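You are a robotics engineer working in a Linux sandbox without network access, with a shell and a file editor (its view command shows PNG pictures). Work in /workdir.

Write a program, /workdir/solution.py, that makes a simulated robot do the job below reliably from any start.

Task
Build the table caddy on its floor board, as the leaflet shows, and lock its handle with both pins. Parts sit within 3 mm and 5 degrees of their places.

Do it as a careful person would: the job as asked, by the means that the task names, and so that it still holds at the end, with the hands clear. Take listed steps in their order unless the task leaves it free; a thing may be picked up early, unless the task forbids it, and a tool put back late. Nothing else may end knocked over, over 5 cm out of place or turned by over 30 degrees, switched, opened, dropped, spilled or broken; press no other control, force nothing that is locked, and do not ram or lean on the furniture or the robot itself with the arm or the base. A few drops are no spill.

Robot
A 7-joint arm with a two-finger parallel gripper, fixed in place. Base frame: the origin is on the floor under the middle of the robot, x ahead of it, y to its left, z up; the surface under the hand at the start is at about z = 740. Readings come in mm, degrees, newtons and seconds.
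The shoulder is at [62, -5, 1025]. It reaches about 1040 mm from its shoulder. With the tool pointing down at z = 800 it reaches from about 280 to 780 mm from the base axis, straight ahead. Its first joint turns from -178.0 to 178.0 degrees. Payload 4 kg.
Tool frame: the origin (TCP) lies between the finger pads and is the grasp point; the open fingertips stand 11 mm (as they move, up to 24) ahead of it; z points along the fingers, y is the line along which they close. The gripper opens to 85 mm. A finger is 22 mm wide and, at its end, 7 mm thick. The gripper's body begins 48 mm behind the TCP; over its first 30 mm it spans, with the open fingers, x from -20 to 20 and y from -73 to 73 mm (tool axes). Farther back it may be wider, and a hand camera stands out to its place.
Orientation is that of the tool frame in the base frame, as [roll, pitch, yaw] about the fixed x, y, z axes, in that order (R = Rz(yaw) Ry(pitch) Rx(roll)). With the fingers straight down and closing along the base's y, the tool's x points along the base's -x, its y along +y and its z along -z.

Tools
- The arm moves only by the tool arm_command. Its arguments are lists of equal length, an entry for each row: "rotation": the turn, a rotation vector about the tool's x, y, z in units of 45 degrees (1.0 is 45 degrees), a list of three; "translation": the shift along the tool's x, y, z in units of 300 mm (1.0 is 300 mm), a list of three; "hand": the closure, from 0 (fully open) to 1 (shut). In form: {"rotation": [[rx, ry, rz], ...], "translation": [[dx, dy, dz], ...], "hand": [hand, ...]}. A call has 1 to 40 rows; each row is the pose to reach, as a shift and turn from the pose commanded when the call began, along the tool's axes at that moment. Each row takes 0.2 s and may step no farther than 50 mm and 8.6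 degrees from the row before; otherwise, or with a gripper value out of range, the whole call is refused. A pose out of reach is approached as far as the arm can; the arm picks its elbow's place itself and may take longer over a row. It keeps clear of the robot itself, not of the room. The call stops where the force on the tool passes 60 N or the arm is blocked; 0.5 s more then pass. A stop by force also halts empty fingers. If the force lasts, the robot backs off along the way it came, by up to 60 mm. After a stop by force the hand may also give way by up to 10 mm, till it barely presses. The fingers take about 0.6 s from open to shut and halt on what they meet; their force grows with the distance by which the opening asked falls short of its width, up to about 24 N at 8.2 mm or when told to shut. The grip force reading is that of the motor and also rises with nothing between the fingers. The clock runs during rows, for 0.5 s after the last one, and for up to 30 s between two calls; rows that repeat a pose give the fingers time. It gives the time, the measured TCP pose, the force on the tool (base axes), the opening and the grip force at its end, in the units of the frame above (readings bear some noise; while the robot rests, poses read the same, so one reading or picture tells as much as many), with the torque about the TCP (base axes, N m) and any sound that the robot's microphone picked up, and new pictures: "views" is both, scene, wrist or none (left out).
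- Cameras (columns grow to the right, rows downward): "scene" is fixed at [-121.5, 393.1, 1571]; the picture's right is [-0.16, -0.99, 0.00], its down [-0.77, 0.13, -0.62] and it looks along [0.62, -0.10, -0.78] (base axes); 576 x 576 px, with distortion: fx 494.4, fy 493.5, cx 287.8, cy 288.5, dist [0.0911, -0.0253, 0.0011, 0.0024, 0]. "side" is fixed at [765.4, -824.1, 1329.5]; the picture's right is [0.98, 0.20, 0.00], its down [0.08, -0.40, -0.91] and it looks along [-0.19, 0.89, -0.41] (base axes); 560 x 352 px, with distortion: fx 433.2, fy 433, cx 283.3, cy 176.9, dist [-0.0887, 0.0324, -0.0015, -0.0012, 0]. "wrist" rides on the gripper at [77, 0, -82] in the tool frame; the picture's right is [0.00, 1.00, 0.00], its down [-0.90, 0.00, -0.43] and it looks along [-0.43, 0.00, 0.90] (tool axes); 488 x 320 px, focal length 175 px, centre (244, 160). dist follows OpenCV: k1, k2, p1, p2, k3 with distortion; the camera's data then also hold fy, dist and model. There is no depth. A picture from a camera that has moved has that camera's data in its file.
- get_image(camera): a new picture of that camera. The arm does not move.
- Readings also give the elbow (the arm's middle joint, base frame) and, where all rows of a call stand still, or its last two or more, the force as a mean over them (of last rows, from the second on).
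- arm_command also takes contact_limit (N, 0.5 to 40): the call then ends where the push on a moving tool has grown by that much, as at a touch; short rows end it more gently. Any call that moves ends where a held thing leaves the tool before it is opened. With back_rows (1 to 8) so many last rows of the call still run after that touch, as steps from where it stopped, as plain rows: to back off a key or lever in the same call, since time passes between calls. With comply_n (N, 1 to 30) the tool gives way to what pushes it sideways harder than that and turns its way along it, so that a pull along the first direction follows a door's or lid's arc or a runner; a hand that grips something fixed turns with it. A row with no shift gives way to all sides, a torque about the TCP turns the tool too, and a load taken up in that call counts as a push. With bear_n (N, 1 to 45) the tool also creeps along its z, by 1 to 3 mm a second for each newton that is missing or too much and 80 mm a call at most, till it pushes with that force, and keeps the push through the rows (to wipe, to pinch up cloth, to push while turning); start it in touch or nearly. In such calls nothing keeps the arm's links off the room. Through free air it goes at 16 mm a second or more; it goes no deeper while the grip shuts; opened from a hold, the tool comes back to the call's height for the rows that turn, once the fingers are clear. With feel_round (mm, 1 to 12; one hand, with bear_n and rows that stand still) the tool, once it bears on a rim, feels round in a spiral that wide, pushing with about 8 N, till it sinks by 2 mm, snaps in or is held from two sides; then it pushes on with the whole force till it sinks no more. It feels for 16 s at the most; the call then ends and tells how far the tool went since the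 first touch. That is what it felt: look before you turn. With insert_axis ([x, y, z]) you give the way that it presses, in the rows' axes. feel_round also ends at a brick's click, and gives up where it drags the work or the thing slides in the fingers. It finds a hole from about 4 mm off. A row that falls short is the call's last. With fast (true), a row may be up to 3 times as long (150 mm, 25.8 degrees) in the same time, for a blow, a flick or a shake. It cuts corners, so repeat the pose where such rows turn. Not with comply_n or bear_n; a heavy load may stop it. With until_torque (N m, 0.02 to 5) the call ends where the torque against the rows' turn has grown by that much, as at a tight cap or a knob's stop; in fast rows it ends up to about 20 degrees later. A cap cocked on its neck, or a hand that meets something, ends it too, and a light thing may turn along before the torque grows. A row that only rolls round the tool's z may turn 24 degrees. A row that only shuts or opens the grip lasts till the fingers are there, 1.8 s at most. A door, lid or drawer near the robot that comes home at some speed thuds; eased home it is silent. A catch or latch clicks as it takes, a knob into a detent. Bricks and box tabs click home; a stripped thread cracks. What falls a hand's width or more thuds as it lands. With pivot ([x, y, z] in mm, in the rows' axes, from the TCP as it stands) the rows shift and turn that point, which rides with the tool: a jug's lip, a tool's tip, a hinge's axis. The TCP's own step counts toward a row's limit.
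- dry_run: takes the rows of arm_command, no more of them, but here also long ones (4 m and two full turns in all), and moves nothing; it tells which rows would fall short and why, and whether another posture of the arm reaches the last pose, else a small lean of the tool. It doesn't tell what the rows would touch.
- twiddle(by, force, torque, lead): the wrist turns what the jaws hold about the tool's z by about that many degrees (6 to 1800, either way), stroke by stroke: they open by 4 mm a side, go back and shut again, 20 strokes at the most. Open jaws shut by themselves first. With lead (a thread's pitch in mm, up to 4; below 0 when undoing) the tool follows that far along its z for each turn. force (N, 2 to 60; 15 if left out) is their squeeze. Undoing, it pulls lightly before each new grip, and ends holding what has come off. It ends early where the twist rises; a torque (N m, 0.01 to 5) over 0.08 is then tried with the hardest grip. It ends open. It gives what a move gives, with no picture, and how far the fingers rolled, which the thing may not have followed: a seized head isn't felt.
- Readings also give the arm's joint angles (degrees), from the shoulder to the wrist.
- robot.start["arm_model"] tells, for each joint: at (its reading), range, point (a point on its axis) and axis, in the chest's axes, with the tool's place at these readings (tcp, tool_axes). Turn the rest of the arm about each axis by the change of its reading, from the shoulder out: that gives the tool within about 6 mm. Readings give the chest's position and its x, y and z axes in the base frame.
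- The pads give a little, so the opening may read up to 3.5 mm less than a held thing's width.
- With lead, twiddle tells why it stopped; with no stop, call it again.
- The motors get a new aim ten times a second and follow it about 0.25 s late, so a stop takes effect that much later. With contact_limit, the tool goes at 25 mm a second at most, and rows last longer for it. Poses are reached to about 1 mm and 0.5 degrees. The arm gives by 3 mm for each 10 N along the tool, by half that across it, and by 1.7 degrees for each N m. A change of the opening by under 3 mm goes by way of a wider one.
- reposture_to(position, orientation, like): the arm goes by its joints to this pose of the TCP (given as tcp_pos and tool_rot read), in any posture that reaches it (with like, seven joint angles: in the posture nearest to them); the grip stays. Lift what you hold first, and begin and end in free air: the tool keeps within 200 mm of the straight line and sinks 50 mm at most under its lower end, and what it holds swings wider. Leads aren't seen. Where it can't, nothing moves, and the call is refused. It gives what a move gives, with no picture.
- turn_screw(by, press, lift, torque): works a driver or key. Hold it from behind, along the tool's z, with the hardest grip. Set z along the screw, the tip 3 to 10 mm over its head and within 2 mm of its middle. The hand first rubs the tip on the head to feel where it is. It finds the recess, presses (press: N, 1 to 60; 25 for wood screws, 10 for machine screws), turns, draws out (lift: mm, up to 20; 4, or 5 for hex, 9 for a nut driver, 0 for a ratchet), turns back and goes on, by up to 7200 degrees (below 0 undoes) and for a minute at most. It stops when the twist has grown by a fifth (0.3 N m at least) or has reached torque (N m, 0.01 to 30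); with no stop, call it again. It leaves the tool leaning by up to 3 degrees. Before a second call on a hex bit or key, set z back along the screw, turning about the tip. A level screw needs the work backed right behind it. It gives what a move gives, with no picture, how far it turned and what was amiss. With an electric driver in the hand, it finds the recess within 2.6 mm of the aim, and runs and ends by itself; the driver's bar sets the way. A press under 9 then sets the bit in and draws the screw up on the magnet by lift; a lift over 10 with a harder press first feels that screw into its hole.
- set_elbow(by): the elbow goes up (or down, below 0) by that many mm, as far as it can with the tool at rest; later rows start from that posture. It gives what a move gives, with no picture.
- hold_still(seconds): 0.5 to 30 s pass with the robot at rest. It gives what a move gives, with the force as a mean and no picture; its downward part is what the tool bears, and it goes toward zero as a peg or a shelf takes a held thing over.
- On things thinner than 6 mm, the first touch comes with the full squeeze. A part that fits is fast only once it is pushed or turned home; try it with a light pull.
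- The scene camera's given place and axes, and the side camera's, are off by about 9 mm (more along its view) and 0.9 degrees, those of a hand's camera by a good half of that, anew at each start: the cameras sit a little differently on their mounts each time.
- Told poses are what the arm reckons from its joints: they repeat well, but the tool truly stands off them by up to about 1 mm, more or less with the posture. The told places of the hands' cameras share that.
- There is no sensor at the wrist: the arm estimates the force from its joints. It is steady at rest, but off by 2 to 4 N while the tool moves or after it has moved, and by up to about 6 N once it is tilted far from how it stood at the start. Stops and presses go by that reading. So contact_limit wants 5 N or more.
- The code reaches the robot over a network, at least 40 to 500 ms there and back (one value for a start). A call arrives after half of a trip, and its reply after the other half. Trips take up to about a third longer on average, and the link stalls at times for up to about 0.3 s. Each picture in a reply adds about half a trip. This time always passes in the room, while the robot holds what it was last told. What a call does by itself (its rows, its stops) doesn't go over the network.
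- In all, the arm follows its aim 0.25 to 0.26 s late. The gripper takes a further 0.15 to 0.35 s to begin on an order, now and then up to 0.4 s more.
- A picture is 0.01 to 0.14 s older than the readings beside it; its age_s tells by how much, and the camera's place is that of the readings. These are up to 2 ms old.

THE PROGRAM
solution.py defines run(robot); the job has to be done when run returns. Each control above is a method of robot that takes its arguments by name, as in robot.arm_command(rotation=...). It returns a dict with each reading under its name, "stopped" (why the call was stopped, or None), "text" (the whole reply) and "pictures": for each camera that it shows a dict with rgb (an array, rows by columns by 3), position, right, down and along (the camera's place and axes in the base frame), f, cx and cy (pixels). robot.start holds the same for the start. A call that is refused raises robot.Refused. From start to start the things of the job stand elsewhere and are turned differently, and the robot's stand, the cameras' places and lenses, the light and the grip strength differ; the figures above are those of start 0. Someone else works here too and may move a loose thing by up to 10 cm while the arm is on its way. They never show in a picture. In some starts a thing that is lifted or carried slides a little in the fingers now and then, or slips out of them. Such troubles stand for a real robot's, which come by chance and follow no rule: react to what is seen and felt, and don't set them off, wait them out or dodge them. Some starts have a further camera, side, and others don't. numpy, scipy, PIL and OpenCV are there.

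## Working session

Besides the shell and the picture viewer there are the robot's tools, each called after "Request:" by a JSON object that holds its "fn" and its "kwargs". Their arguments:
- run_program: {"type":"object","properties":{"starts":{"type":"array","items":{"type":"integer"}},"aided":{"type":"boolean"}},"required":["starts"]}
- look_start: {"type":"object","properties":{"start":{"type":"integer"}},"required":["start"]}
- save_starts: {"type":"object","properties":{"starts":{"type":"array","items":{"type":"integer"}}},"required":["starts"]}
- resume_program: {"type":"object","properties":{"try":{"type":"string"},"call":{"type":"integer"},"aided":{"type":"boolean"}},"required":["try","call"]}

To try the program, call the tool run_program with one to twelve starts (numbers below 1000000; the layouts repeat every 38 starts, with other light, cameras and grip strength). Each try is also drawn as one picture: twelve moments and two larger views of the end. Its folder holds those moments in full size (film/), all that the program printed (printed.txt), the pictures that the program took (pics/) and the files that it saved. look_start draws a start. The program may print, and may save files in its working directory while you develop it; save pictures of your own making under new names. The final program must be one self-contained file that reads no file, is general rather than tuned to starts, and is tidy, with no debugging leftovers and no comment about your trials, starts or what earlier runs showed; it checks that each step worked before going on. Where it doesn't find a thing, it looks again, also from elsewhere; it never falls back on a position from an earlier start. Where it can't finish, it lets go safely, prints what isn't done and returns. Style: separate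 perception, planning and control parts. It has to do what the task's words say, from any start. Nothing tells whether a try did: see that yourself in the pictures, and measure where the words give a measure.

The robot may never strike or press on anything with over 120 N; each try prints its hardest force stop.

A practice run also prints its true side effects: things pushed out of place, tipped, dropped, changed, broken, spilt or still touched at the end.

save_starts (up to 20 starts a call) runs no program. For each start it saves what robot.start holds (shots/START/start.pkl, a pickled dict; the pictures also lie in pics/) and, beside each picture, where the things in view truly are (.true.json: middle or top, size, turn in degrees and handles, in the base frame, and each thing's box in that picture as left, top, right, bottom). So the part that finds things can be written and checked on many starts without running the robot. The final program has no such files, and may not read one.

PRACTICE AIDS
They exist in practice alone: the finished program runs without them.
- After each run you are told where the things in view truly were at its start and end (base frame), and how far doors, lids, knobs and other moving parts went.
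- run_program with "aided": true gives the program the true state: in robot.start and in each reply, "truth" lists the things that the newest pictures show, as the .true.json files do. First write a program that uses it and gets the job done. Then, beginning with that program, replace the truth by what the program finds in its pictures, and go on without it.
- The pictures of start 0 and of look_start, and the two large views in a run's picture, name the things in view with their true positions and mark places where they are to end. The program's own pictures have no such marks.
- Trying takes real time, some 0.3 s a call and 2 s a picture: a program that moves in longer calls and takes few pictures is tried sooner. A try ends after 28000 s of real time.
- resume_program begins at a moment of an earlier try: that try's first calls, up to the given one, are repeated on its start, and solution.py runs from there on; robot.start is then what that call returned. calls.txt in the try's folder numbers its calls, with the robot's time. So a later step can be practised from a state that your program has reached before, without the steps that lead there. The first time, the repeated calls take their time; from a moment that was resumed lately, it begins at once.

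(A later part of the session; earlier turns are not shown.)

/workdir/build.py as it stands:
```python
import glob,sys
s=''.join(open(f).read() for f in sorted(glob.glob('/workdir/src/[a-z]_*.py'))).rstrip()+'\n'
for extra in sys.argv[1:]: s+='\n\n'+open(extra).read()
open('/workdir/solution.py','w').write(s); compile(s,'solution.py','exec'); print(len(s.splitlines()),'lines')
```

```bash
cd /workdir && cat src/g_job.py
```

```text
# ======================================================================================
# The job
# ======================================================================================

STEPS = {END_BOARD: "end board", RAIL: "side rail", DIVIDER: "divider", BAR: "handle bar", PIN: "locking pin"}
BALANCED_X = SLOT_X - 3     # the middle of a bar that is balanced in one end board
MOST_SETBACKS = 50
MOST_MOVES = 100


class Job(Worker):
    """The leaflet's steps, in their order."""

    def __init__(self, robot):
        super().__init__(robot)
        self.first_views = [self.view(name, picture) for name, picture in robot.start["pictures"].items()]
        self.centrings = 0

    # ---- finding things

    def survey(self):
        """Finds everything on the table and corrects the cameras' places."""
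        scene, arm = self.scene, self.arm
        camera = next(view for view in self.first_views if view.name == "scene").pose
        spot = apply(camera, Z * (TABLE_Z - camera[2, 3]) / camera[2, 2])
        spot = scene.floor_guesses(self.first_views, spot, 450)[0][:3, 3]
        arm.glide(shifted(arm.pose, (LOOKOUT_Z - arm.pose[2, 3]) * Z), step=30)
        if self.contorted():
            self.straighten_arm()
        side = np.sign(arm.joints[6])
        for scale in (1.0, 1.0, 0.85, 1.15):
            views = []
            for swing, roll, inward in ((0, 150, 0.9), (-8, 70, 1), (8, -70, 1)):
                with contextlib.suppress(Trouble):
                    beside = apply(flat(0, 0, 0, swing * side), spot) * inward * scale
                    views += self.look_from_above(beside, roll * side)
            if len(views) > len(scene.mounts):
                if scene.align_cameras(views, spot) and np.linalg.norm(scene.floor.middle() - spot) < 130:
                    break
                spot = scene.floor.middle()
            side = -side
        else:
            raise GiveUp("the floor board is nowhere to be seen")
        for body in (scene.kits["end kit"], scene.leaflet, scene.kits["rail kit"], scene.bar):
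            if not scene.find(body, views, scene.floor.middle(), 520):
                body.put(scene.floor.pose)
                self.seek(body, views)
            scene.calibrate(views)
        for roll in (-140, -50, 45, 140):
            with contextlib.suppress(Trouble):
                self.travel(self.lookout(scene.floor.middle(), 900, roll * side))
                views += self.look(["wrist"])
        scene.calibrate(views)

    # ---- what is done and what is not

    def sitter(self, shape, parent, local):
        """The part that sits in a seat, if any."""
        for part in self.scene.parts.values():
            if part.shape is shape and part.parent is parent:
                gaps = [gap(part.local @ twin, local) for twin in shape.twins]
                if any(distance < 3 and angle < 5 for distance, angle in gaps):
                    return part
        return None

    def open_seats(self, shape):
        return [seat for seat in self.scene.seats(shape) if not self.sitter(shape, *seat)]

    def spare(self, shape):
        seated = [self.sitter(shape, *seat) for seat in self.scene.seats(shape)]
        return [part for part in self.scene.parts.values() if part.shape is shape and part not in seated]

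    def undone(self):
        return [shape for shape in STEPS if self.open_seats(shape)]

    def off_centre(self, limit, most_tries):
        """Whether the handle bar is to be centred once more."""
        return abs(self.scene.bar.local[0, 3]) > limit and self.centrings < most_tries

    # ---- the steps

    def fetch(self, parts, goals):
        """Gets one of the parts into the hand, a loose one first. Returns the station that it is to be brought to."""
        choices = [[self.held]] if self.held else [[part for part in parts if (part.parent is None) is loose]
                                                   for loose in (True, False)]
        for choice in filter(None, choices):
            move = self.planner.next_move(choice, goals, self.grasp if self.held else None)
            if move:
                if not self.held:
                    self.take(*move[:2])
                return move[2]
        for part in choices[0] if not self.held else []:
            touch, station = self.planner.way_to_drag(part)
            if touch:
                self.drag(part, touch, station)
                raise Moved(part)
        raise Stuck(f"no way to bring the {(self.held or parts[0]).name} to its place")

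    def fit_part(self, shape):
        """Puts an end board, a slat or a pin in from above. A pin leans away from the end board till it is past it."""
        goals = [[Station(local, parent, depth=SEAT_DEPTH[shape], lean=Y * 5 * np.sign(local[0, 3]) * (shape is PIN))]
                 for parent, local in self.open_seats(shape)]
        self.put(self.fetch(self.spare(shape), goals))

    def start_handle(self):
        """Pushes the bar through one end board till it is balanced there."""
        floor, bar = self.scene.floor, self.scene.bar
        entries = [Station(flat(-side * BALANCED_X, 0, HOLE_Z), floor, side * X, depth=134) for side in (1, -1)]
        station = self.fetch([bar], [entries])
        if station.parent is not floor:
            return self.put(station)
        self.hover(station)
        self.enter_hole(station)
        self.slide(station)
        self.let_go(station)

    def push_handle(self):
        """Takes the bar that hangs in an end board and pushes it on: through the other one, or just to the middle."""
        floor, bar = self.scene.floor, self.scene.bar
        offset, begin = bar.local[0, 3], Station(bar.local, floor)
        target = np.sign(offset) * BALANCED_X if abs(offset) > BALANCED_X + 15 else 0.0
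        level = min((flat(target, 0, HOLE_Z) @ twin for twin in BAR.twins), key=lambda seat: gap(seat, bar.local)[1])
        home = Station(level, floor, -np.sign(offset) * X, depth=36, run=abs(offset - target))
        grasp = self.planner.cheapest(bar, *self.planner.taking(bar), [home])[1]
        if grasp is None:
            raise Stuck("no way to push the handle bar through")
        self.take(bar, grasp)
        self.measure_hold(home, self.look())
        if not target and abs(offset) > 55:
            self.slide(Station(shifted(level, -45 * home.local_way), floor, home.local_way))
        if not target and abs(offset) > 25:
            try:
                self.enter_hole(home)
            except Trouble:
                if self.held:       # back to where it is balanced
                    self.ease_to(self.carrying(begin.pose))
                    self.let_go(begin)
                raise
        self.centrings += abs(offset) <= 25
        self.slide(home)
        if not target:
            self.rock(home, 9.0 if len(self.scene.family(bar)) == 1 else 2.5)
        self.let_go(home)
        if not target:
            views = self.look_from_above(floor.middle(), 80 * np.sign(self.arm.joints[6]))
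            self.check_on(bar, views, bar_shifted=True)

    def next_step(self):
        """Does the next move that the leaflet asks for. Returns False if there is none."""
        bar, undone = self.scene.bar, self.undone()
        if not undone:
            return False
        if bar.parent is self.scene.floor and bar.local[2, 2] < 0:      # the face that lies on top takes the pins
            bar.put(bar.pose @ pose(rotation=turn(X * 180)), bar.parent)
        if self.held and self.held.shape is not undone[0]:
            self.set_down()
        elif undone[0] is PIN and len(self.open_seats(PIN)) == 2 and not self.held and self.off_centre(1.3, 2):
            self.push_handle()
        elif undone[0] is not BAR:
            self.fit_part(undone[0])
        elif bar.parent is self.scene.floor:
            self.push_handle()
        else:
            self.start_handle()
        return True

    def centre_handle(self):
        """Sets the pinned bar right if the pins have drawn it aside. Returns whether it was touched."""
        if self.off_centre(1.6, 4):
            with contextlib.suppress(Stuck):
                self.push_handle()
                return True
        return False

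    def inspect(self):
        """Checks each part of the caddy from above, with the hand well clear."""
        floor, side = self.scene.floor, np.sign(self.arm.joints[6])
        views = self.look_from_above(floor.middle(), 80 * side) + self.look_from_above(floor.middle(), -80 * side)
        for part in self.scene.parts.values():
            if not self.scene.confirmed(views, [part]) or part.shape is END_BOARD:
                self.check_on(part, views, bar_shifted=True)

    def recover(self, trouble):
        """Finds again whatever has moved or is lost; after other trouble, checks on everything."""
        scene = self.scene
        if self.held is scene.bar and len(scene.bearings()):
            self.leave_threaded()
        lost = [body for body in (scene.floor, *scene.parts.values()) if body not in scene.things()]
        if isinstance(trouble, Moved):
            lost += [trouble.body] * (trouble.body not in lost)
        elif self.held and (isinstance(trouble, Stuck) or self.grasp.rough
                            or isinstance(trouble, Slipped) and self.held.shape is PIN):
            return self.get_rid_of_part()
        elif not lost:
            views = self.look_from_above(scene.floor.middle(), 60 * np.sign(self.arm.joints[6]))
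            if self.held:
                if not scene.follow_hold(self.held, views).seen:
                    return self.get_rid_of_part()
                self.grasp = Grasp(self.held.shape, inverse(self.held.anchor), self.grasp.width)
            roots = {part.lineage()[-1] for part in scene.parts.values()} - {scene.hand} | {scene.floor}
            lost = [root for root in scene.things() if root in roots
                    and (not scene.follow_up(root, views, bar_shifted=True)
                         or isinstance(trouble, Stuck) and root in scene.parts.values())]
        for body in lost:
            before = body.pose
            self.seek(body)
            if isinstance(trouble, Moved) and body is trouble.body and gap(before, body.pose)[0] < 3:
                self.planner.failures.append(self.aim)      # it has not moved, so the fault lies with that pose

    def build(self):
        trouble, setbacks = None, 0
        for _ in range(MOST_MOVES):
            try:
                if trouble:
                    self.recover(trouble)
                    trouble = None
                if not self.next_step():
                    self.inspect()
                    if not self.undone() and not self.centre_handle():
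                        return
            except Trouble as setback:
                trouble, setbacks = setback, setbacks + setback.weight
                if isinstance(setback, Stuck):
                    self.planner.failures.clear()
                elif not isinstance(setback, Moved):
                    self.planner.failures.append(self.aim)
                if setbacks > MOST_SETBACKS:
                    break
        raise GiveUp(str(trouble or "the parts do not stay in their places"))

    def set_down(self):
        """Puts the held part into a holder or onto the table."""
        rest = self.planner.cheapest(self.held, [self.grasp], np.zeros(1), self.planner.rests(self.held))[2]
        if rest is None:
            raise Stuck(f"no place to set the {self.held.name} down")
        self.put(rest)

    def get_rid_of_part(self):
        """Lays the held part down as it hangs in the fingers."""
        places = self.planner.open_places(self.held, [self.held.pose[:3, :3]])
        station = self.planner.cheapest(self.held, [self.grasp], np.zeros(1), places)[2]
        spot, ground = self.planner.free_spots(self.held, 1)[0]
        self.lay_down(station or Station(resting_pose(self.held.shape, self.held.pose[:3, :3], ground + 20, spot)))

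    def stand_down(self):
        """Puts down whatever is held and takes the hand away."""
        for way in (self.set_down, self.get_rid_of_part):
            with contextlib.suppress(Trouble):
                if self.held:
                    way()
        with contextlib.suppress(Trouble):
            self.travel(self.lookout(self.arm.pose[:3, 3], LOOKOUT_Z, 0))


def run(robot):
    job = Job(robot)
    try:
        job.survey()
        job.build()
        print("The caddy is built and its handle is locked with both pins.")
    except Exception as reason:     # whatever it is, the robot must not be left holding a part
        job.stand_down()
        missing = [f"{len(job.open_seats(shape))} x {STEPS[shape]}" for shape in job.undone()]
        print(f"Stopped: {reason}. Not done: {', '.join(missing + ['the final check'])}.")
```

```bash
cd /workdir && cat src/f_control.py
```

```text
# ======================================================================================
# Control
# ======================================================================================

class Trouble(Exception):
    """A step did not go as it should."""
    weight = 1      # toward giving up


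class Moved(Trouble):
    """A thing is not where it was thought to be."""

    def __init__(self, body):
        super().__init__(f"the {body.name} is not where it was")
        self.body = body


class Slipped(Trouble):
    """It is not known how the held part sits in the fingers."""


class Misfit(Trouble):
    """A part does not go into its place."""
    weight = 10


class Stuck(Trouble):
    """The planner knows no way on."""
    weight = 6


class GiveUp(Exception):
    """The job cannot be finished."""


LOOKOUT_Z = 1040.0      # over all that is on the table, with the wrist under the shelf
RETRY_OFFSETS = [(0, 0), (0, 0), (0, 1.4), (0, -1.4), (1.3, 0), (-1.3, 0), (1.2, 1.4), (-1.2, -1.4), (1.2, -1.4),
                 (-1.2, 1.4), (0, 2.8), (0, -2.8), (2.6, 0), (-2.6, 0)]
SLIDING_WAYS = [(24, 2.0, 0.6), (14, 2.0, 1.8), (14, 3.5, -1.0), (14, 0.5, 2.5)]     # the bar's stroke, dip and lift


class Arm:
    """The robot's arm and hand. Every move is given from the measured pose, so that errors don't add up."""

    def __init__(self, robot):
        self.robot, self.closure, self.hand = robot, 0.0, Body("hand", None)
        self.note(robot.start)

    def note(self, reply):
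        self.pose = pose(reply["tcp_pos"], Rotation.from_euler("xyz", reply["tool_rot"], degrees=True).as_matrix())
        self.hand.local = self.pose
        self.width = float(np.clip(reply["width"], 0, FULL_OPENING))
        self.joints, self.elbow = reply["joint angles"], np.array(reply["elbow"], float)
        self.stopped = reply.get("stopped")

    def call(self, control, **arguments):
        try:
            self.note(getattr(self.robot, control)(**arguments))
        except self.robot.Refused as refusal:
            raise Trouble(f"the robot refused a move: {refusal}") from refusal

    def follow(self, path, **options):
        """Goes through these tool poses, a row each. Returns False if the arm was stopped on the way."""
        path, origin = list(path), self.pose
        while path:
            rows = [inverse(origin) @ tool for tool in path[:40]]
            turns = [turn_vector(row[:3, :3]) for row in rows]
            count = next((i for i, vector in enumerate(turns) if np.linalg.norm(vector) > 165), len(rows))
            self.call("arm_command", rotation=[(vector / 45).tolist() for vector in turns[:count]],
                      translation=[(row[:3, 3] / 300).tolist() for row in rows[:count]],
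                      hand=[self.closure] * count, views="none", **options)
            if self.stopped:
                return False
            origin, path = path[count - 1], path[count:]
        return True

    def glide(self, goal, step=15.0, **options):
        """A straight move."""
        first, last = tool_coordinates(self.pose), tool_coordinates(goal)
        last[5] = first[5] + wrap(last[5] - first[5])
        return self.follow(smooth_path([first, last], step, 4.0), **options)

    def settle(self, goal, tries=2):
        """Takes up what friction in the joints has left of a move."""
        for _ in range(tries):
            distance, angle = gap(self.pose, goal)
            if distance > 0.35 or angle > 0.15:
                self.glide(goal)

    def set_opening(self, width):
        widths, closures = (0, 8.3, 17.3, 25.3, 41.9, 67.8, FULL_OPENING), (1, 0.9, 0.8, 0.7, 0.5, 0.2, 0)
        self.closure = float(np.interp(width, widths, closures))
        self.follow([self.pose] * 3)

    def rest(self):
        self.call("hold_still", seconds=0.5)

    def picture(self, camera):
        return self.robot.get_image(camera=camera)["pictures"][camera]


class Worker:
    """The skills: looking, travelling, taking a part and putting it somewhere."""

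    def __init__(self, robot):
        self.arm, self.reach = Arm(robot), Reach(robot.start)
        self.scene = Scene(robot.start, self.arm.hand)
        self.planner = Planner(self.scene, self.reach, np.array(robot.start["pictures"]["scene"]["position"], float))
        self.held, self.grasp = None, None
        self.aim = np.eye(4)        # the tool pose at which the present move is to take or leave a part

    # ---- looking

    def view(self, name, picture):
        tool = self.arm.pose
        boxes = hand_boxes(round(self.arm.width)).grown(1.5).moved(tool)
        if name == "wrist":
            eye = np.array([picture["position"]], float)
            boxes = boxes.subset([boxes.subset(i).distance_to(eye)[0] > 8 for i in range(len(boxes.centre))])
        else:
            ends = (apply(tool, -self.reach.hand * Z), self.reach.shoulder)
            boxes = Boxes.join([boxes] + [Boxes.beam(end, self.arm.elbow, Z, 55, 55, 45) for end in ends])
        return self.scene.view(name, picture, boxes)

    def look(self, cameras=("wrist", "scene")):
        self.arm.rest()
        self.check_hold()
        return [self.view(name, self.arm.picture(name)) for name in cameras]

    def lookout(self, spot, height, roll):
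        """A tool pose over a spot, drawn in as far as the arm needs, with the last joint at about `roll`."""
        azimuth = self.reach.azimuth(spot)
        radius = max(np.linalg.norm(spot[:2] - self.reach.shoulder[:2]), 340)
        while True:
            tool = pose(self.reach.polar(radius, azimuth, height), turn(Z * (azimuth + roll)) @ POINTING_DOWN)
            if self.planner.arm_room(tool) > 35 or radius < 340:
                return tool
            radius -= 15

    def look_from_above(self, spot, roll):
        hanging = apply(self.scene.in_hand(self.held), self.held.shape.corners)[:, 2].max() if self.held else 0
        tool = self.lookout(spot, LOOKOUT_Z + max(0, hanging - 70), roll)
        self.travel(tool)
        if self.contorted() and not self.held:
            self.straighten_arm()
            self.travel(tool)
        return self.look(self.scene.mounts)

    def seek(self, body, views=()):
        """Finds a thing that is not where it was thought to be, looking from further places if need be."""
        scene, spot, side = self.scene, body.middle(), np.sign(self.arm.joints[6])
        near_views, is_part = [view for view in views if view.name == "wrist"], body in scene.parts.values()
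        for swing, roll in ((0, 60), (0, 150), (0, -60), (-22, -140), (22, -90), (-40, 0), (40, 90)):
            try:
                fresh = self.look_from_above(apply(flat(0, 0, 0, swing), spot), roll * side)
            except Moved:
                raise
            except Trouble:
                continue
            if near_views and is_part and body not in scene.things():
                scene.review(near_views + fresh)
            if near_views and scene.locate(body, near_views + fresh, spot, 300 if swing == 0 else 520):
                if body.parent or not is_part or self.held:
                    return
                fresh += self.views_around(body.middle())
                if scene.find(body, fresh, body.middle(), 60 + np.max(body.shape.high - body.shape.low) / 2):
                    return scene.review(fresh)
            near_views += [view for view in fresh if view.name == "wrist"]
        raise GiveUp(f"the {body.name} is nowhere to be seen")

    def views_around(self, spot):
        """Pictures of a spot from close by and from several sides."""
        views, side = [], np.sign(self.arm.joints[6])
        for roll in (120, 20, -80):
            for height in (150, 230):
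                tool = self.lookout(spot, spot[2] + height, roll * side)
                if hand_boxes(round(self.arm.width)).moved(tool).clearance(self.planner.obstacles()) > 25:
                    with contextlib.suppress(Trouble):
                        self.travel(tool)
                        views += self.look()
                        break
        return views

    def check_on(self, body, views, bar_shifted=False):
        """Makes sure that a thing at rest is where it is thought to be."""
        before = body.pose
        if not self.scene.follow_up(body, views, bar_shifted):
            raise Moved(body)
        distance, angle = gap(before, body.pose)
        if distance > 9 or angle > 5:
            raise Trouble(f"the {body.name} has shifted")

    def check_hold(self):
        """Notices a part that has left the fingers."""
        if self.held and not self.grasp.holds(self.arm.width):
            part, self.held = self.held, None
            part.put(part.pose)
            self.scene.placed.discard(part)
            self.arm.set_opening(self.grasp.width + 2 * FINGER_ROOMS[-1])
            if self.arm.pose[2, 3] < LOOKOUT_Z - 50:
                self.arm.glide(self.arm.pose @ pose(-self.grasp.standoff * Z), step=10.0)
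            raise Moved(part)

    # ---- moving

    def raise_elbow(self):
        """The arm lets its elbow drift aside, while the planner reckons with it up."""
        sag = self.reach.joints(self.arm.pose[None])[1][0, 2] - self.arm.elbow[2]
        if sag > 20:
            self.arm.call("set_elbow", by=min(sag, 300))
            self.check_hold()

    def contorted(self):
        """Whether the arm is far from the posture in which its hand plainly points down."""
        joints = self.arm.joints
        return joints[1] < 0 or joints[5] < 0 or abs(joints[2]) > 60 or abs(joints[4]) > 45

    def straighten_arm(self):
        """High over the table, brings the arm into the elbow-up posture that the planner reckons with."""
        place = self.lookout(self.arm.pose[:3, 3], LOOKOUT_Z, 0)[:3, 3]
        azimuth = self.reach.azimuth(place)
        self.arm.call("reposture_to", position=place.tolist(), orientation=[180, 0, azimuth + 120],
                      like=[azimuth, 20, 0, 80, 0, 80, 120])

    def make_room(self):
        """Where there is no path, goes a little way up, or once it is high, toward where the arm has room."""
        way = self.lookout(self.arm.pose[:3, 3], LOOKOUT_Z, 0)[:3, 3] - self.arm.pose[:3, 3]
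        way = way[2] * Z if way[2] > 60 else way
        self.feel_to(shifted(self.arm.pose, unit(way) * min(np.linalg.norm(way), 40)))

    def travel(self, goal):
        """Takes the hand to a pose through free air."""
        for _ in range(3):
            path = self.planner.route(self.arm.pose, goal, round(self.arm.width), self.held, self.arm.joints[6])
            if path is not None:
                arrived = self.arm.follow(path)
                self.check_hold()
                if not arrived:
                    break
                self.raise_elbow()
                distance, angle = gap(self.arm.pose, goal)
                if distance < 8 and angle < 4:
                    return
            if not self.held and self.arm.pose[2, 3] > LOOKOUT_Z - 25 and (path is None or self.contorted()):
                self.straighten_arm()
            elif path is None:
                self.make_room()
        raise Trouble("the arm did not get through")

    def ease_to(self, goal):
        """A slow, straight move."""
        self.arm.glide(goal, step=6.0)
        self.check_hold()

    def feel_to(self, goal, limit=8.0):
        """A straight move that ends at a touch. Returns how far it fell short."""
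        self.arm.glide(goal, step=5.0, contact_limit=limit)
        self.check_hold()
        return gap(self.arm.pose, goal)[0]

    def carrying(self, frame):
        """The tool pose that brings the held part to this pose."""
        return frame @ inverse(self.scene.in_hand(self.held))

    # ---- taking and putting

    def come_to(self, part, grasp, opening):
        """Brings the hand before a part and checks on it from there. Returns the tool pose of the grasp."""
        self.arm.set_opening(opening)
        self.travel(self.aim @ pose(-grasp.standoff * Z))
        views = self.look()
        self.check_on(part, views)
        if part is self.scene.bar and not part.parent and self.scene.read_bar_roll(views):
            raise Moved(part)
        return part.pose @ grasp.tool

    def take(self, part, grasp):
        arm, scene, source = self.arm, self.scene, self.planner.source_of(part)
        self.aim = source.pose @ grasp.tool
        opening = self.planner.opening(self.aim, grasp, self.planner.obstacles(part))[0]
        tool = self.come_to(part, grasp, opening)
        arm.glide(tool @ pose((8 - grasp.standoff) * Z))
        if self.feel_to(tool @ pose(-8 * Z)) > 3 or self.feel_to(tool) > 3:
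            arm.glide(tool @ pose(-grasp.standoff * Z))
            raise Moved(part)
        arm.settle(tool)
        miss = inverse(tool) @ arm.pose
        arm.set_opening(0)
        if not grasp.holds(arm.width):
            if arm.width < 3:
                scene.empty_spots.append(part.middle())
            arm.set_opening(opening)
            arm.glide(tool @ pose(-grasp.standoff * Z))
            raise Moved(part)
        part.anchor = inverse(grasp.tool @ in_pad_plane(miss))
        scene.hang(part)
        self.held, self.grasp = part, grasp
        self.planner.laid_down.discard(part)
        if source.run:
            self.ease_to(shifted(arm.pose, -source.run * source.way_in))

    def drag(self, part, touch, station):
        """Lays the shut fingertips on a part and draws it along the table with them."""
        arm, self.aim = self.arm, station.pose @ touch.tool
        tool = self.come_to(part, touch, 0)
        arm.glide(tool @ pose(-12 * Z))
        if 1 < self.feel_to(tool @ pose(7 * Z), 6.0) < 12:
            arm.glide(shifted(arm.pose, -station.run * station.way_in * (1, 1, 0)), step=3.0, bear_n=7.0)
        arm.glide(arm.pose @ pose(-touch.standoff * Z), step=10.0)

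    def measure_hold(self, station, views, refine=True):
        """Corrects where the held part sits in the fingers and makes sure that it can still get to its station."""
        part = self.held
        hold = self.scene.follow_hold(part, views, refine)
        if not hold.seen:
            raise Slipped(f"the {part.name} is not seen where it should be in the fingers")
        if hold.slid:
            self.grasp = Grasp(part.shape, inverse(part.anchor), self.grasp.width)
            if np.isinf(self.planner.costs(part, station, [self.grasp])[0]):
                raise Trouble(f"the {part.name} has slid too far in the fingers")
        return hold

    def show_hold(self, station):
        """Shows the fixed cameras how the held part hangs in the fingers, and comes back."""
        part = self.held
        self.travel(self.planner.display(self.hovering(station), round(self.arm.width), part))
        self.measure_hold(station, self.look(self.scene.mounts))
        part.anchor = in_pad_plane(self.scene.in_hand(part) @ inverse(part.anchor)) @ part.anchor
        self.scene.hang(part)
        self.hover(station)

    def hovering(self, station):
        """The tool pose that holds the part before a station; higher over a socket, as far as the arm reaches."""
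        extras = (35, 18, 0) if station.way_in[2] < -0.9 else (0,)
        tools = np.array([self.carrying(station.short_of(station.run + extra)) for extra in extras])
        return next((tool for tool, margin in zip(tools, self.reach.judge(tools)[0]) if margin > 8), tools[-1])

    def hover(self, station):
        self.aim = self.carrying(station.pose)
        self.travel(self.hovering(station))

    def line_up(self, station):
        """Measures the held part and its station, and brings the part to just before the way in."""
        near = shown = False
        for _ in range(7):
            views = self.look()
            refine = not (near and self.held.shape is PIN)      # a pin's tip merges with the hole
            hold = self.measure_hold(station, views, refine)
            if station.parent:
                self.check_on(station.parent, views)
            if hold.unclear and (hold.slid or not shown and not near):
                self.show_hold(station)
                near, shown = False, True
                continue
            near = not hold.slid
            goal = self.carrying(station.short_of(station.depth + 5)) if near else self.hovering(station)
            distance, angle = gap(self.arm.pose, goal)
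            self.ease_to(goal)
            if near and distance < 2 and angle < 0.8:
                return

    def push_in(self, station, offset):
        """Moves the held part along its way in till it meets something."""
        stages = np.arange(station.depth + 1.5, 4, -9.0 if np.any(station.lean) else -16.5)
        for distance in np.append(stages, -6):
            goal = shifted(self.carrying(station.short_of(distance)), offset)
            if self.feel_to(goal, 9.0) > 3 and distance > 0:
                break
            if distance > station.depth:
                self.arm.settle(goal)
            elif distance > LAP:
                self.wiggle(goal, 7 * station.way_in, 1.8 * station.pose[:3, 1])
        if self.held.shape is not PIN and 2.5 <= self.to_go(station) < station.depth - 3:
            self.push_home(station)

    def wiggle(self, tool, way, sway):
        """Goes on from a tool pose, swaying, so that the held part does not stay caught on a rim."""
        self.arm.follow(shifted(tool, row / 24 * way + np.sin(row * np.pi / 3) * sway) for row in range(1, 25))
        self.check_hold()

    def push_home(self, station):
        """A part that stops halfway in may have swung in the fingers. If it is past the rims, it is pushed on."""
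        hold = self.measure_hold(station, self.look())
        if hold.slid and not hold.unclear and self.proud(station) < LAP - 3:
            self.set_straight(station)
            self.feel_to(self.carrying(station.short_of(-6)), 9.0)
            if self.to_go(station) >= 2.5:
                self.measure_hold(station, self.look())

    def to_go(self, station):
        """How far the held part has yet to go along its way in."""
        return (station.pose - self.held.pose)[:3, 3] @ station.way_in

    def proud(self, station):
        """The same for that corner of it that has farthest to go."""
        return (apply(station.pose - self.held.pose, self.held.shape.corners) @ station.way_in).max()

    def set_straight(self, station):
        self.ease_to(self.carrying(station.short_of(max(self.proud(station), 0) + 2)))

    def draw_out(self, station):
        """Takes the held part back out of its socket: straight, or it would wedge and lift the caddy."""
        self.set_straight(station)
        self.ease_to(self.carrying(station.short_of(station.depth + 8)))
        self.ease_to(self.hovering(station))

    def is_home(self, station):
        """Whether the held part has gone all the way in. A pin that stops on a rim tells by that how low it hangs."""
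        part, short = self.held, self.to_go(station)
        if part.shape is not PIN:
            return short < 2.5
        if short < 5:
            return not (station.parent and short < -2.8)    # else its head has met nothing
        if abs(short - station.depth) < 8:
            felt = shifted(part.pose, (short - station.depth + 0.4) * station.way_in)
            part.anchor = shifted(part.anchor, (inverse(self.arm.pose) @ felt - part.anchor)[:3, 3])
            self.scene.hang(part)
        return False

    def put(self, station):
        """Lowers the held part into a station and lets go of it there."""
        if self.grasp.rough:
            return self.lay_down(station)
        self.hover(station)
        for x, y in RETRY_OFFSETS:
            self.line_up(station)
            try:
                self.push_in(station, station.pose[:3, :3] @ (x, y, 0))
                if self.is_home(station):
                    return self.let_go(station)
            finally:
                if self.held:
                    self.draw_out(station)
        raise Misfit(f"the {self.held.name} does not go in")

    def lay_down(self, station):
        """Lowers the held part over a free spot, however it hangs in the fingers, till it touches, and lets go."""
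        self.hover(station)
        self.feel_to(shifted(self.carrying(station.pose), -25 * Z), 7.0)
        self.planner.laid_down.add(self.held)
        self.let_go(Station(self.held.pose))

    def enter_hole(self, station):
        """Brings the tip of the held bar into an end board. A miss shows as the light caddy gives way."""
        for across, up in RETRY_OFFSETS[1:7]:
            self.line_up(station)
            offset = station.frame[:3, :3] @ (0, across, up + 0.5)     # the board can rise, but it can't sink
            ready, back = (shifted(self.carrying(station.short_of(station.depth + way)), offset) for way in (1.5, 8))
            self.ease_to(ready)
            self.arm.settle(ready)
            self.wiggle(ready, 19 * station.way_in, 1.5 * Z)
            if self.scene.follow_drag(self.look()) < 3:
                return
            self.ease_to(back)
        raise Misfit("the handle bar does not go into its hole")

    def slide(self, station):
        """Pushes the held bar on to a station, stroke by stroke. Where it jams, the light caddy goes along.

        An end board leans with the bar that rubs in it, so a bar that runs through just one goes with its tip dipped
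        and a little high. Through both it goes level and a little low, or it would carry the caddy.
        """
        side = np.sign(station.local[0, 3])
        hole, hinge = pose((side * SLOT_X, 0, HOLE_Z)), np.cross(Z, station.local_way) * abs(side)

        def tool(left, dip, lift):
            local = shifted(station.local, (lift if side else -lift) * Z - left * station.local_way)
            return self.carrying(station.frame @ hole @ pose(rotation=turn(hinge * dip)) @ inverse(hole) @ local)

        for stroke, dip, lift in SLIDING_WAYS:
            self.ease_to(tool(self.to_go(station), dip, lift))
            for _ in range(int(150 / stroke)):
                left = self.to_go(station) - stroke
                short = self.feel_to(tool(left if left > 4 else 0, dip, lift), 7.0)
                if self.scene.follow_drag(self.look()) > 4 or short > 4:
                    break
                if self.to_go(station) < 4:
                    return self.ease_to(self.carrying(station.pose))
            self.ease_to(tool(self.to_go(station) + 7, dip, lift))
        self.leave_threaded()
        raise Misfit("the handle bar jams in its hole")

    def leave_threaded(self):
        """Lets go of the bar where it is in the end boards."""
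        floor = self.scene.floor
        self.let_go(Station(inverse(floor.pose) @ self.held.pose, floor))

    def rock(self, station, stroke):
        """The end boards lean with the bar that rubs in them: ever shorter strokes leave them upright round it."""
        strokes = [0] + [reach * (-1) ** i for i, reach in enumerate(np.arange(stroke, 1.5, -0.8))] + [0, 0]
        self.arm.follow(self.carrying(station.short_of(-way))
                        for way in np.interp(np.arange(0, len(strokes) - 1, 0.2), range(len(strokes)), strokes))
        self.check_hold()
        self.arm.settle(self.carrying(station.pose))

    def let_go(self, station):
        part, self.held = self.held, None
        tool = self.arm.pose
        part.put(station.pose, station.parent)
        self.scene.placed.add(part)
        self.arm.set_opening(self.planner.opening(tool, self.grasp, self.planner.obstacles(part))[0])
        self.arm.glide(tool @ pose(-self.grasp.standoff * Z), step=10.0)
        self.check_on(part, self.look(), bar_shifted=part.shape is BAR)
```

```bash
cd /workdir && grep -n "def follow_hold" -A70 src/d_scene.py
```

```text
209:    def follow_hold(self, part, views, refine=True):
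210-        """Corrects where a part sits in the fingers.
211-
212-        Tells whether it is seen there, whether it has slid, and whether the pictures leave its swing unclear.
213-        """
214-        bearings = self.bearings() if part is self.bar else []
215-        if len(bearings):
216-            self.hang(part, pivot=bearings.mean(0))
217-            self.fit(views, [part], {self.grip: THREADED / len(bearings) ** 2})
218-            return Hold(self.confirmed(views, [part], 0.5), False, False)
219-        best, change, doubt, before = 0.0, np.eye(4), 0.0, (self.grip.local, part.local)
220-        length = self.hand.pose[2, 3] - apply(part.pose, part.shape.corners)[:, 2].min()
221-        for drop, swing in SLIDES[:1 if part.shape is PIN else None]:
222-            self.hang(part, drop, swing)
223-            left = self.fit(views, [part], {self.grip: PIN_SLID if part.shape is PIN else SLID}, search=True)
224-            shares, tried = np.transpose([self.support([view], [part]) for view in views])
225-            weights = np.minimum(tried, 30)
226-            merit = shares @ weights / max(weights.sum(), 12) - 0.06 * bool(drop or swing)
227-            if merit > max(best, 0.5):
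228-                best, change = merit, in_pad_plane(self.in_hand(part) @ inverse(part.anchor))
229-                doubt = np.radians(left[self.grip][4]) * length
230-            if best > 0.84:
231-                break
232-        if part is self.bar and self.edge_on(views):
233-            doubt = TIP_DOUBT
234-        corners, unclear = apply(part.anchor, part.shape.corners), doubt > MOST_DOUBT and part.shape is not PIN
235-        slid = np.linalg.norm(apply(change, corners) - corners, axis=1).max() > LEAST_SLIDE + 4 * doubt * unclear
236-        if slid:
237-            part.anchor = change @ part.anchor
238-        if slid or refine:
239-            self.hang(part)
240-            self.fit(views, [part], {self.grip: PIN_HELD if part.shape is PIN else EDGE_ON if unclear else HELD})
241-        else:
242-            self.grip.local, part.local = before
243-        return Hold(best > 0, slid, unclear)
244-
245-    def seats(self, shape):
246-        """The leaflet's places for a shape, as (parent, pose in it)."""
247-        return [(self.bar if shape is PIN else self.floor, local) for local in SEATS[shape]]
248-
249-    def holders(self, shape, leaning=False):
250-        """The places on the parts boards that hold a shape upright, as (parent, pose in it, depth).
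251-
252-        A slat also stands on end in any slot that takes it. With `leaning`, the ways to lean there are listed too.
253-        """
254-        places = [(kit, local, HOLDER_DEPTH[shape], 6 * (shape is END_BOARD))
255-                  for own, kit, local in PARTS.values() if own is shape]
256-        if shape in (RAIL, DIVIDER):
257-            places += [(kit, foot @ pose(shape.high[0] * Z, turn(Y * angle)), depth, lean)
258-                       for kit, foot, depth, lean in STANDS for angle in (90, -90)]
259-        return [(self.kits[kit], tipped(local, angle), depth) for kit, local, depth, lean in places
260-                for angle in {0, lean * leaning, -lean * leaning}]
261-
262-    def vacant(self, frame, part):
263-        """Whether no other part stands where this one would be."""
264-        others = Boxes.join(other.boxes() for other in self.things()
265-                            if other is not part and other in self.parts.values())
266-        return part.shape.boxes.grown(-1.5).moved(frame).clearance(others) > 0
267-
268-    def find(self, body, views, centre, radius):
269-        """Searches the pictures for a thing and whatever sits in it. Returns whether it was found."""
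270-        before, family, is_part = body.pose, self.family(body), body in self.parts.values()
271-        body.put(before)
272-        self.placed.discard(body)
273-        masks = {view: edge_mask(view, self.things()) for view in views}
274-        evidence = Evidence(views, self.things(), body.shape, self.usual) if is_part else None
275-
276-        def tried_out(colour, frame, parent=None):
277-            body.put(frame)
278-            everything = self.things() + family
279-            freedom = ON_TABLE if not is_part else spread(2, 3) if parent else spread(5, 4)
```

```bash
cd /workdir && python build.py && cmp solution.py solution_clean_v14.py && awk 'length>120' solution.py | wc -l && grep -n -i "open(\|pickle\|imwrite\|debug\|truth\|print(" solution.py
```

```text
2757 lines
0
1829:            _, pinch, station = self.into_the_open(askew[0])
1842:            yield ((*self.into_the_open(part), part) for part in parts if part.parent is None)
1846:    def into_the_open(self, part):
2753:        print("The caddy is built and its handle is locked with both pins.")
2757:        print(f"Stopped: {reason}. Not done: {', '.join(missing + ['the final check'])}.")
```

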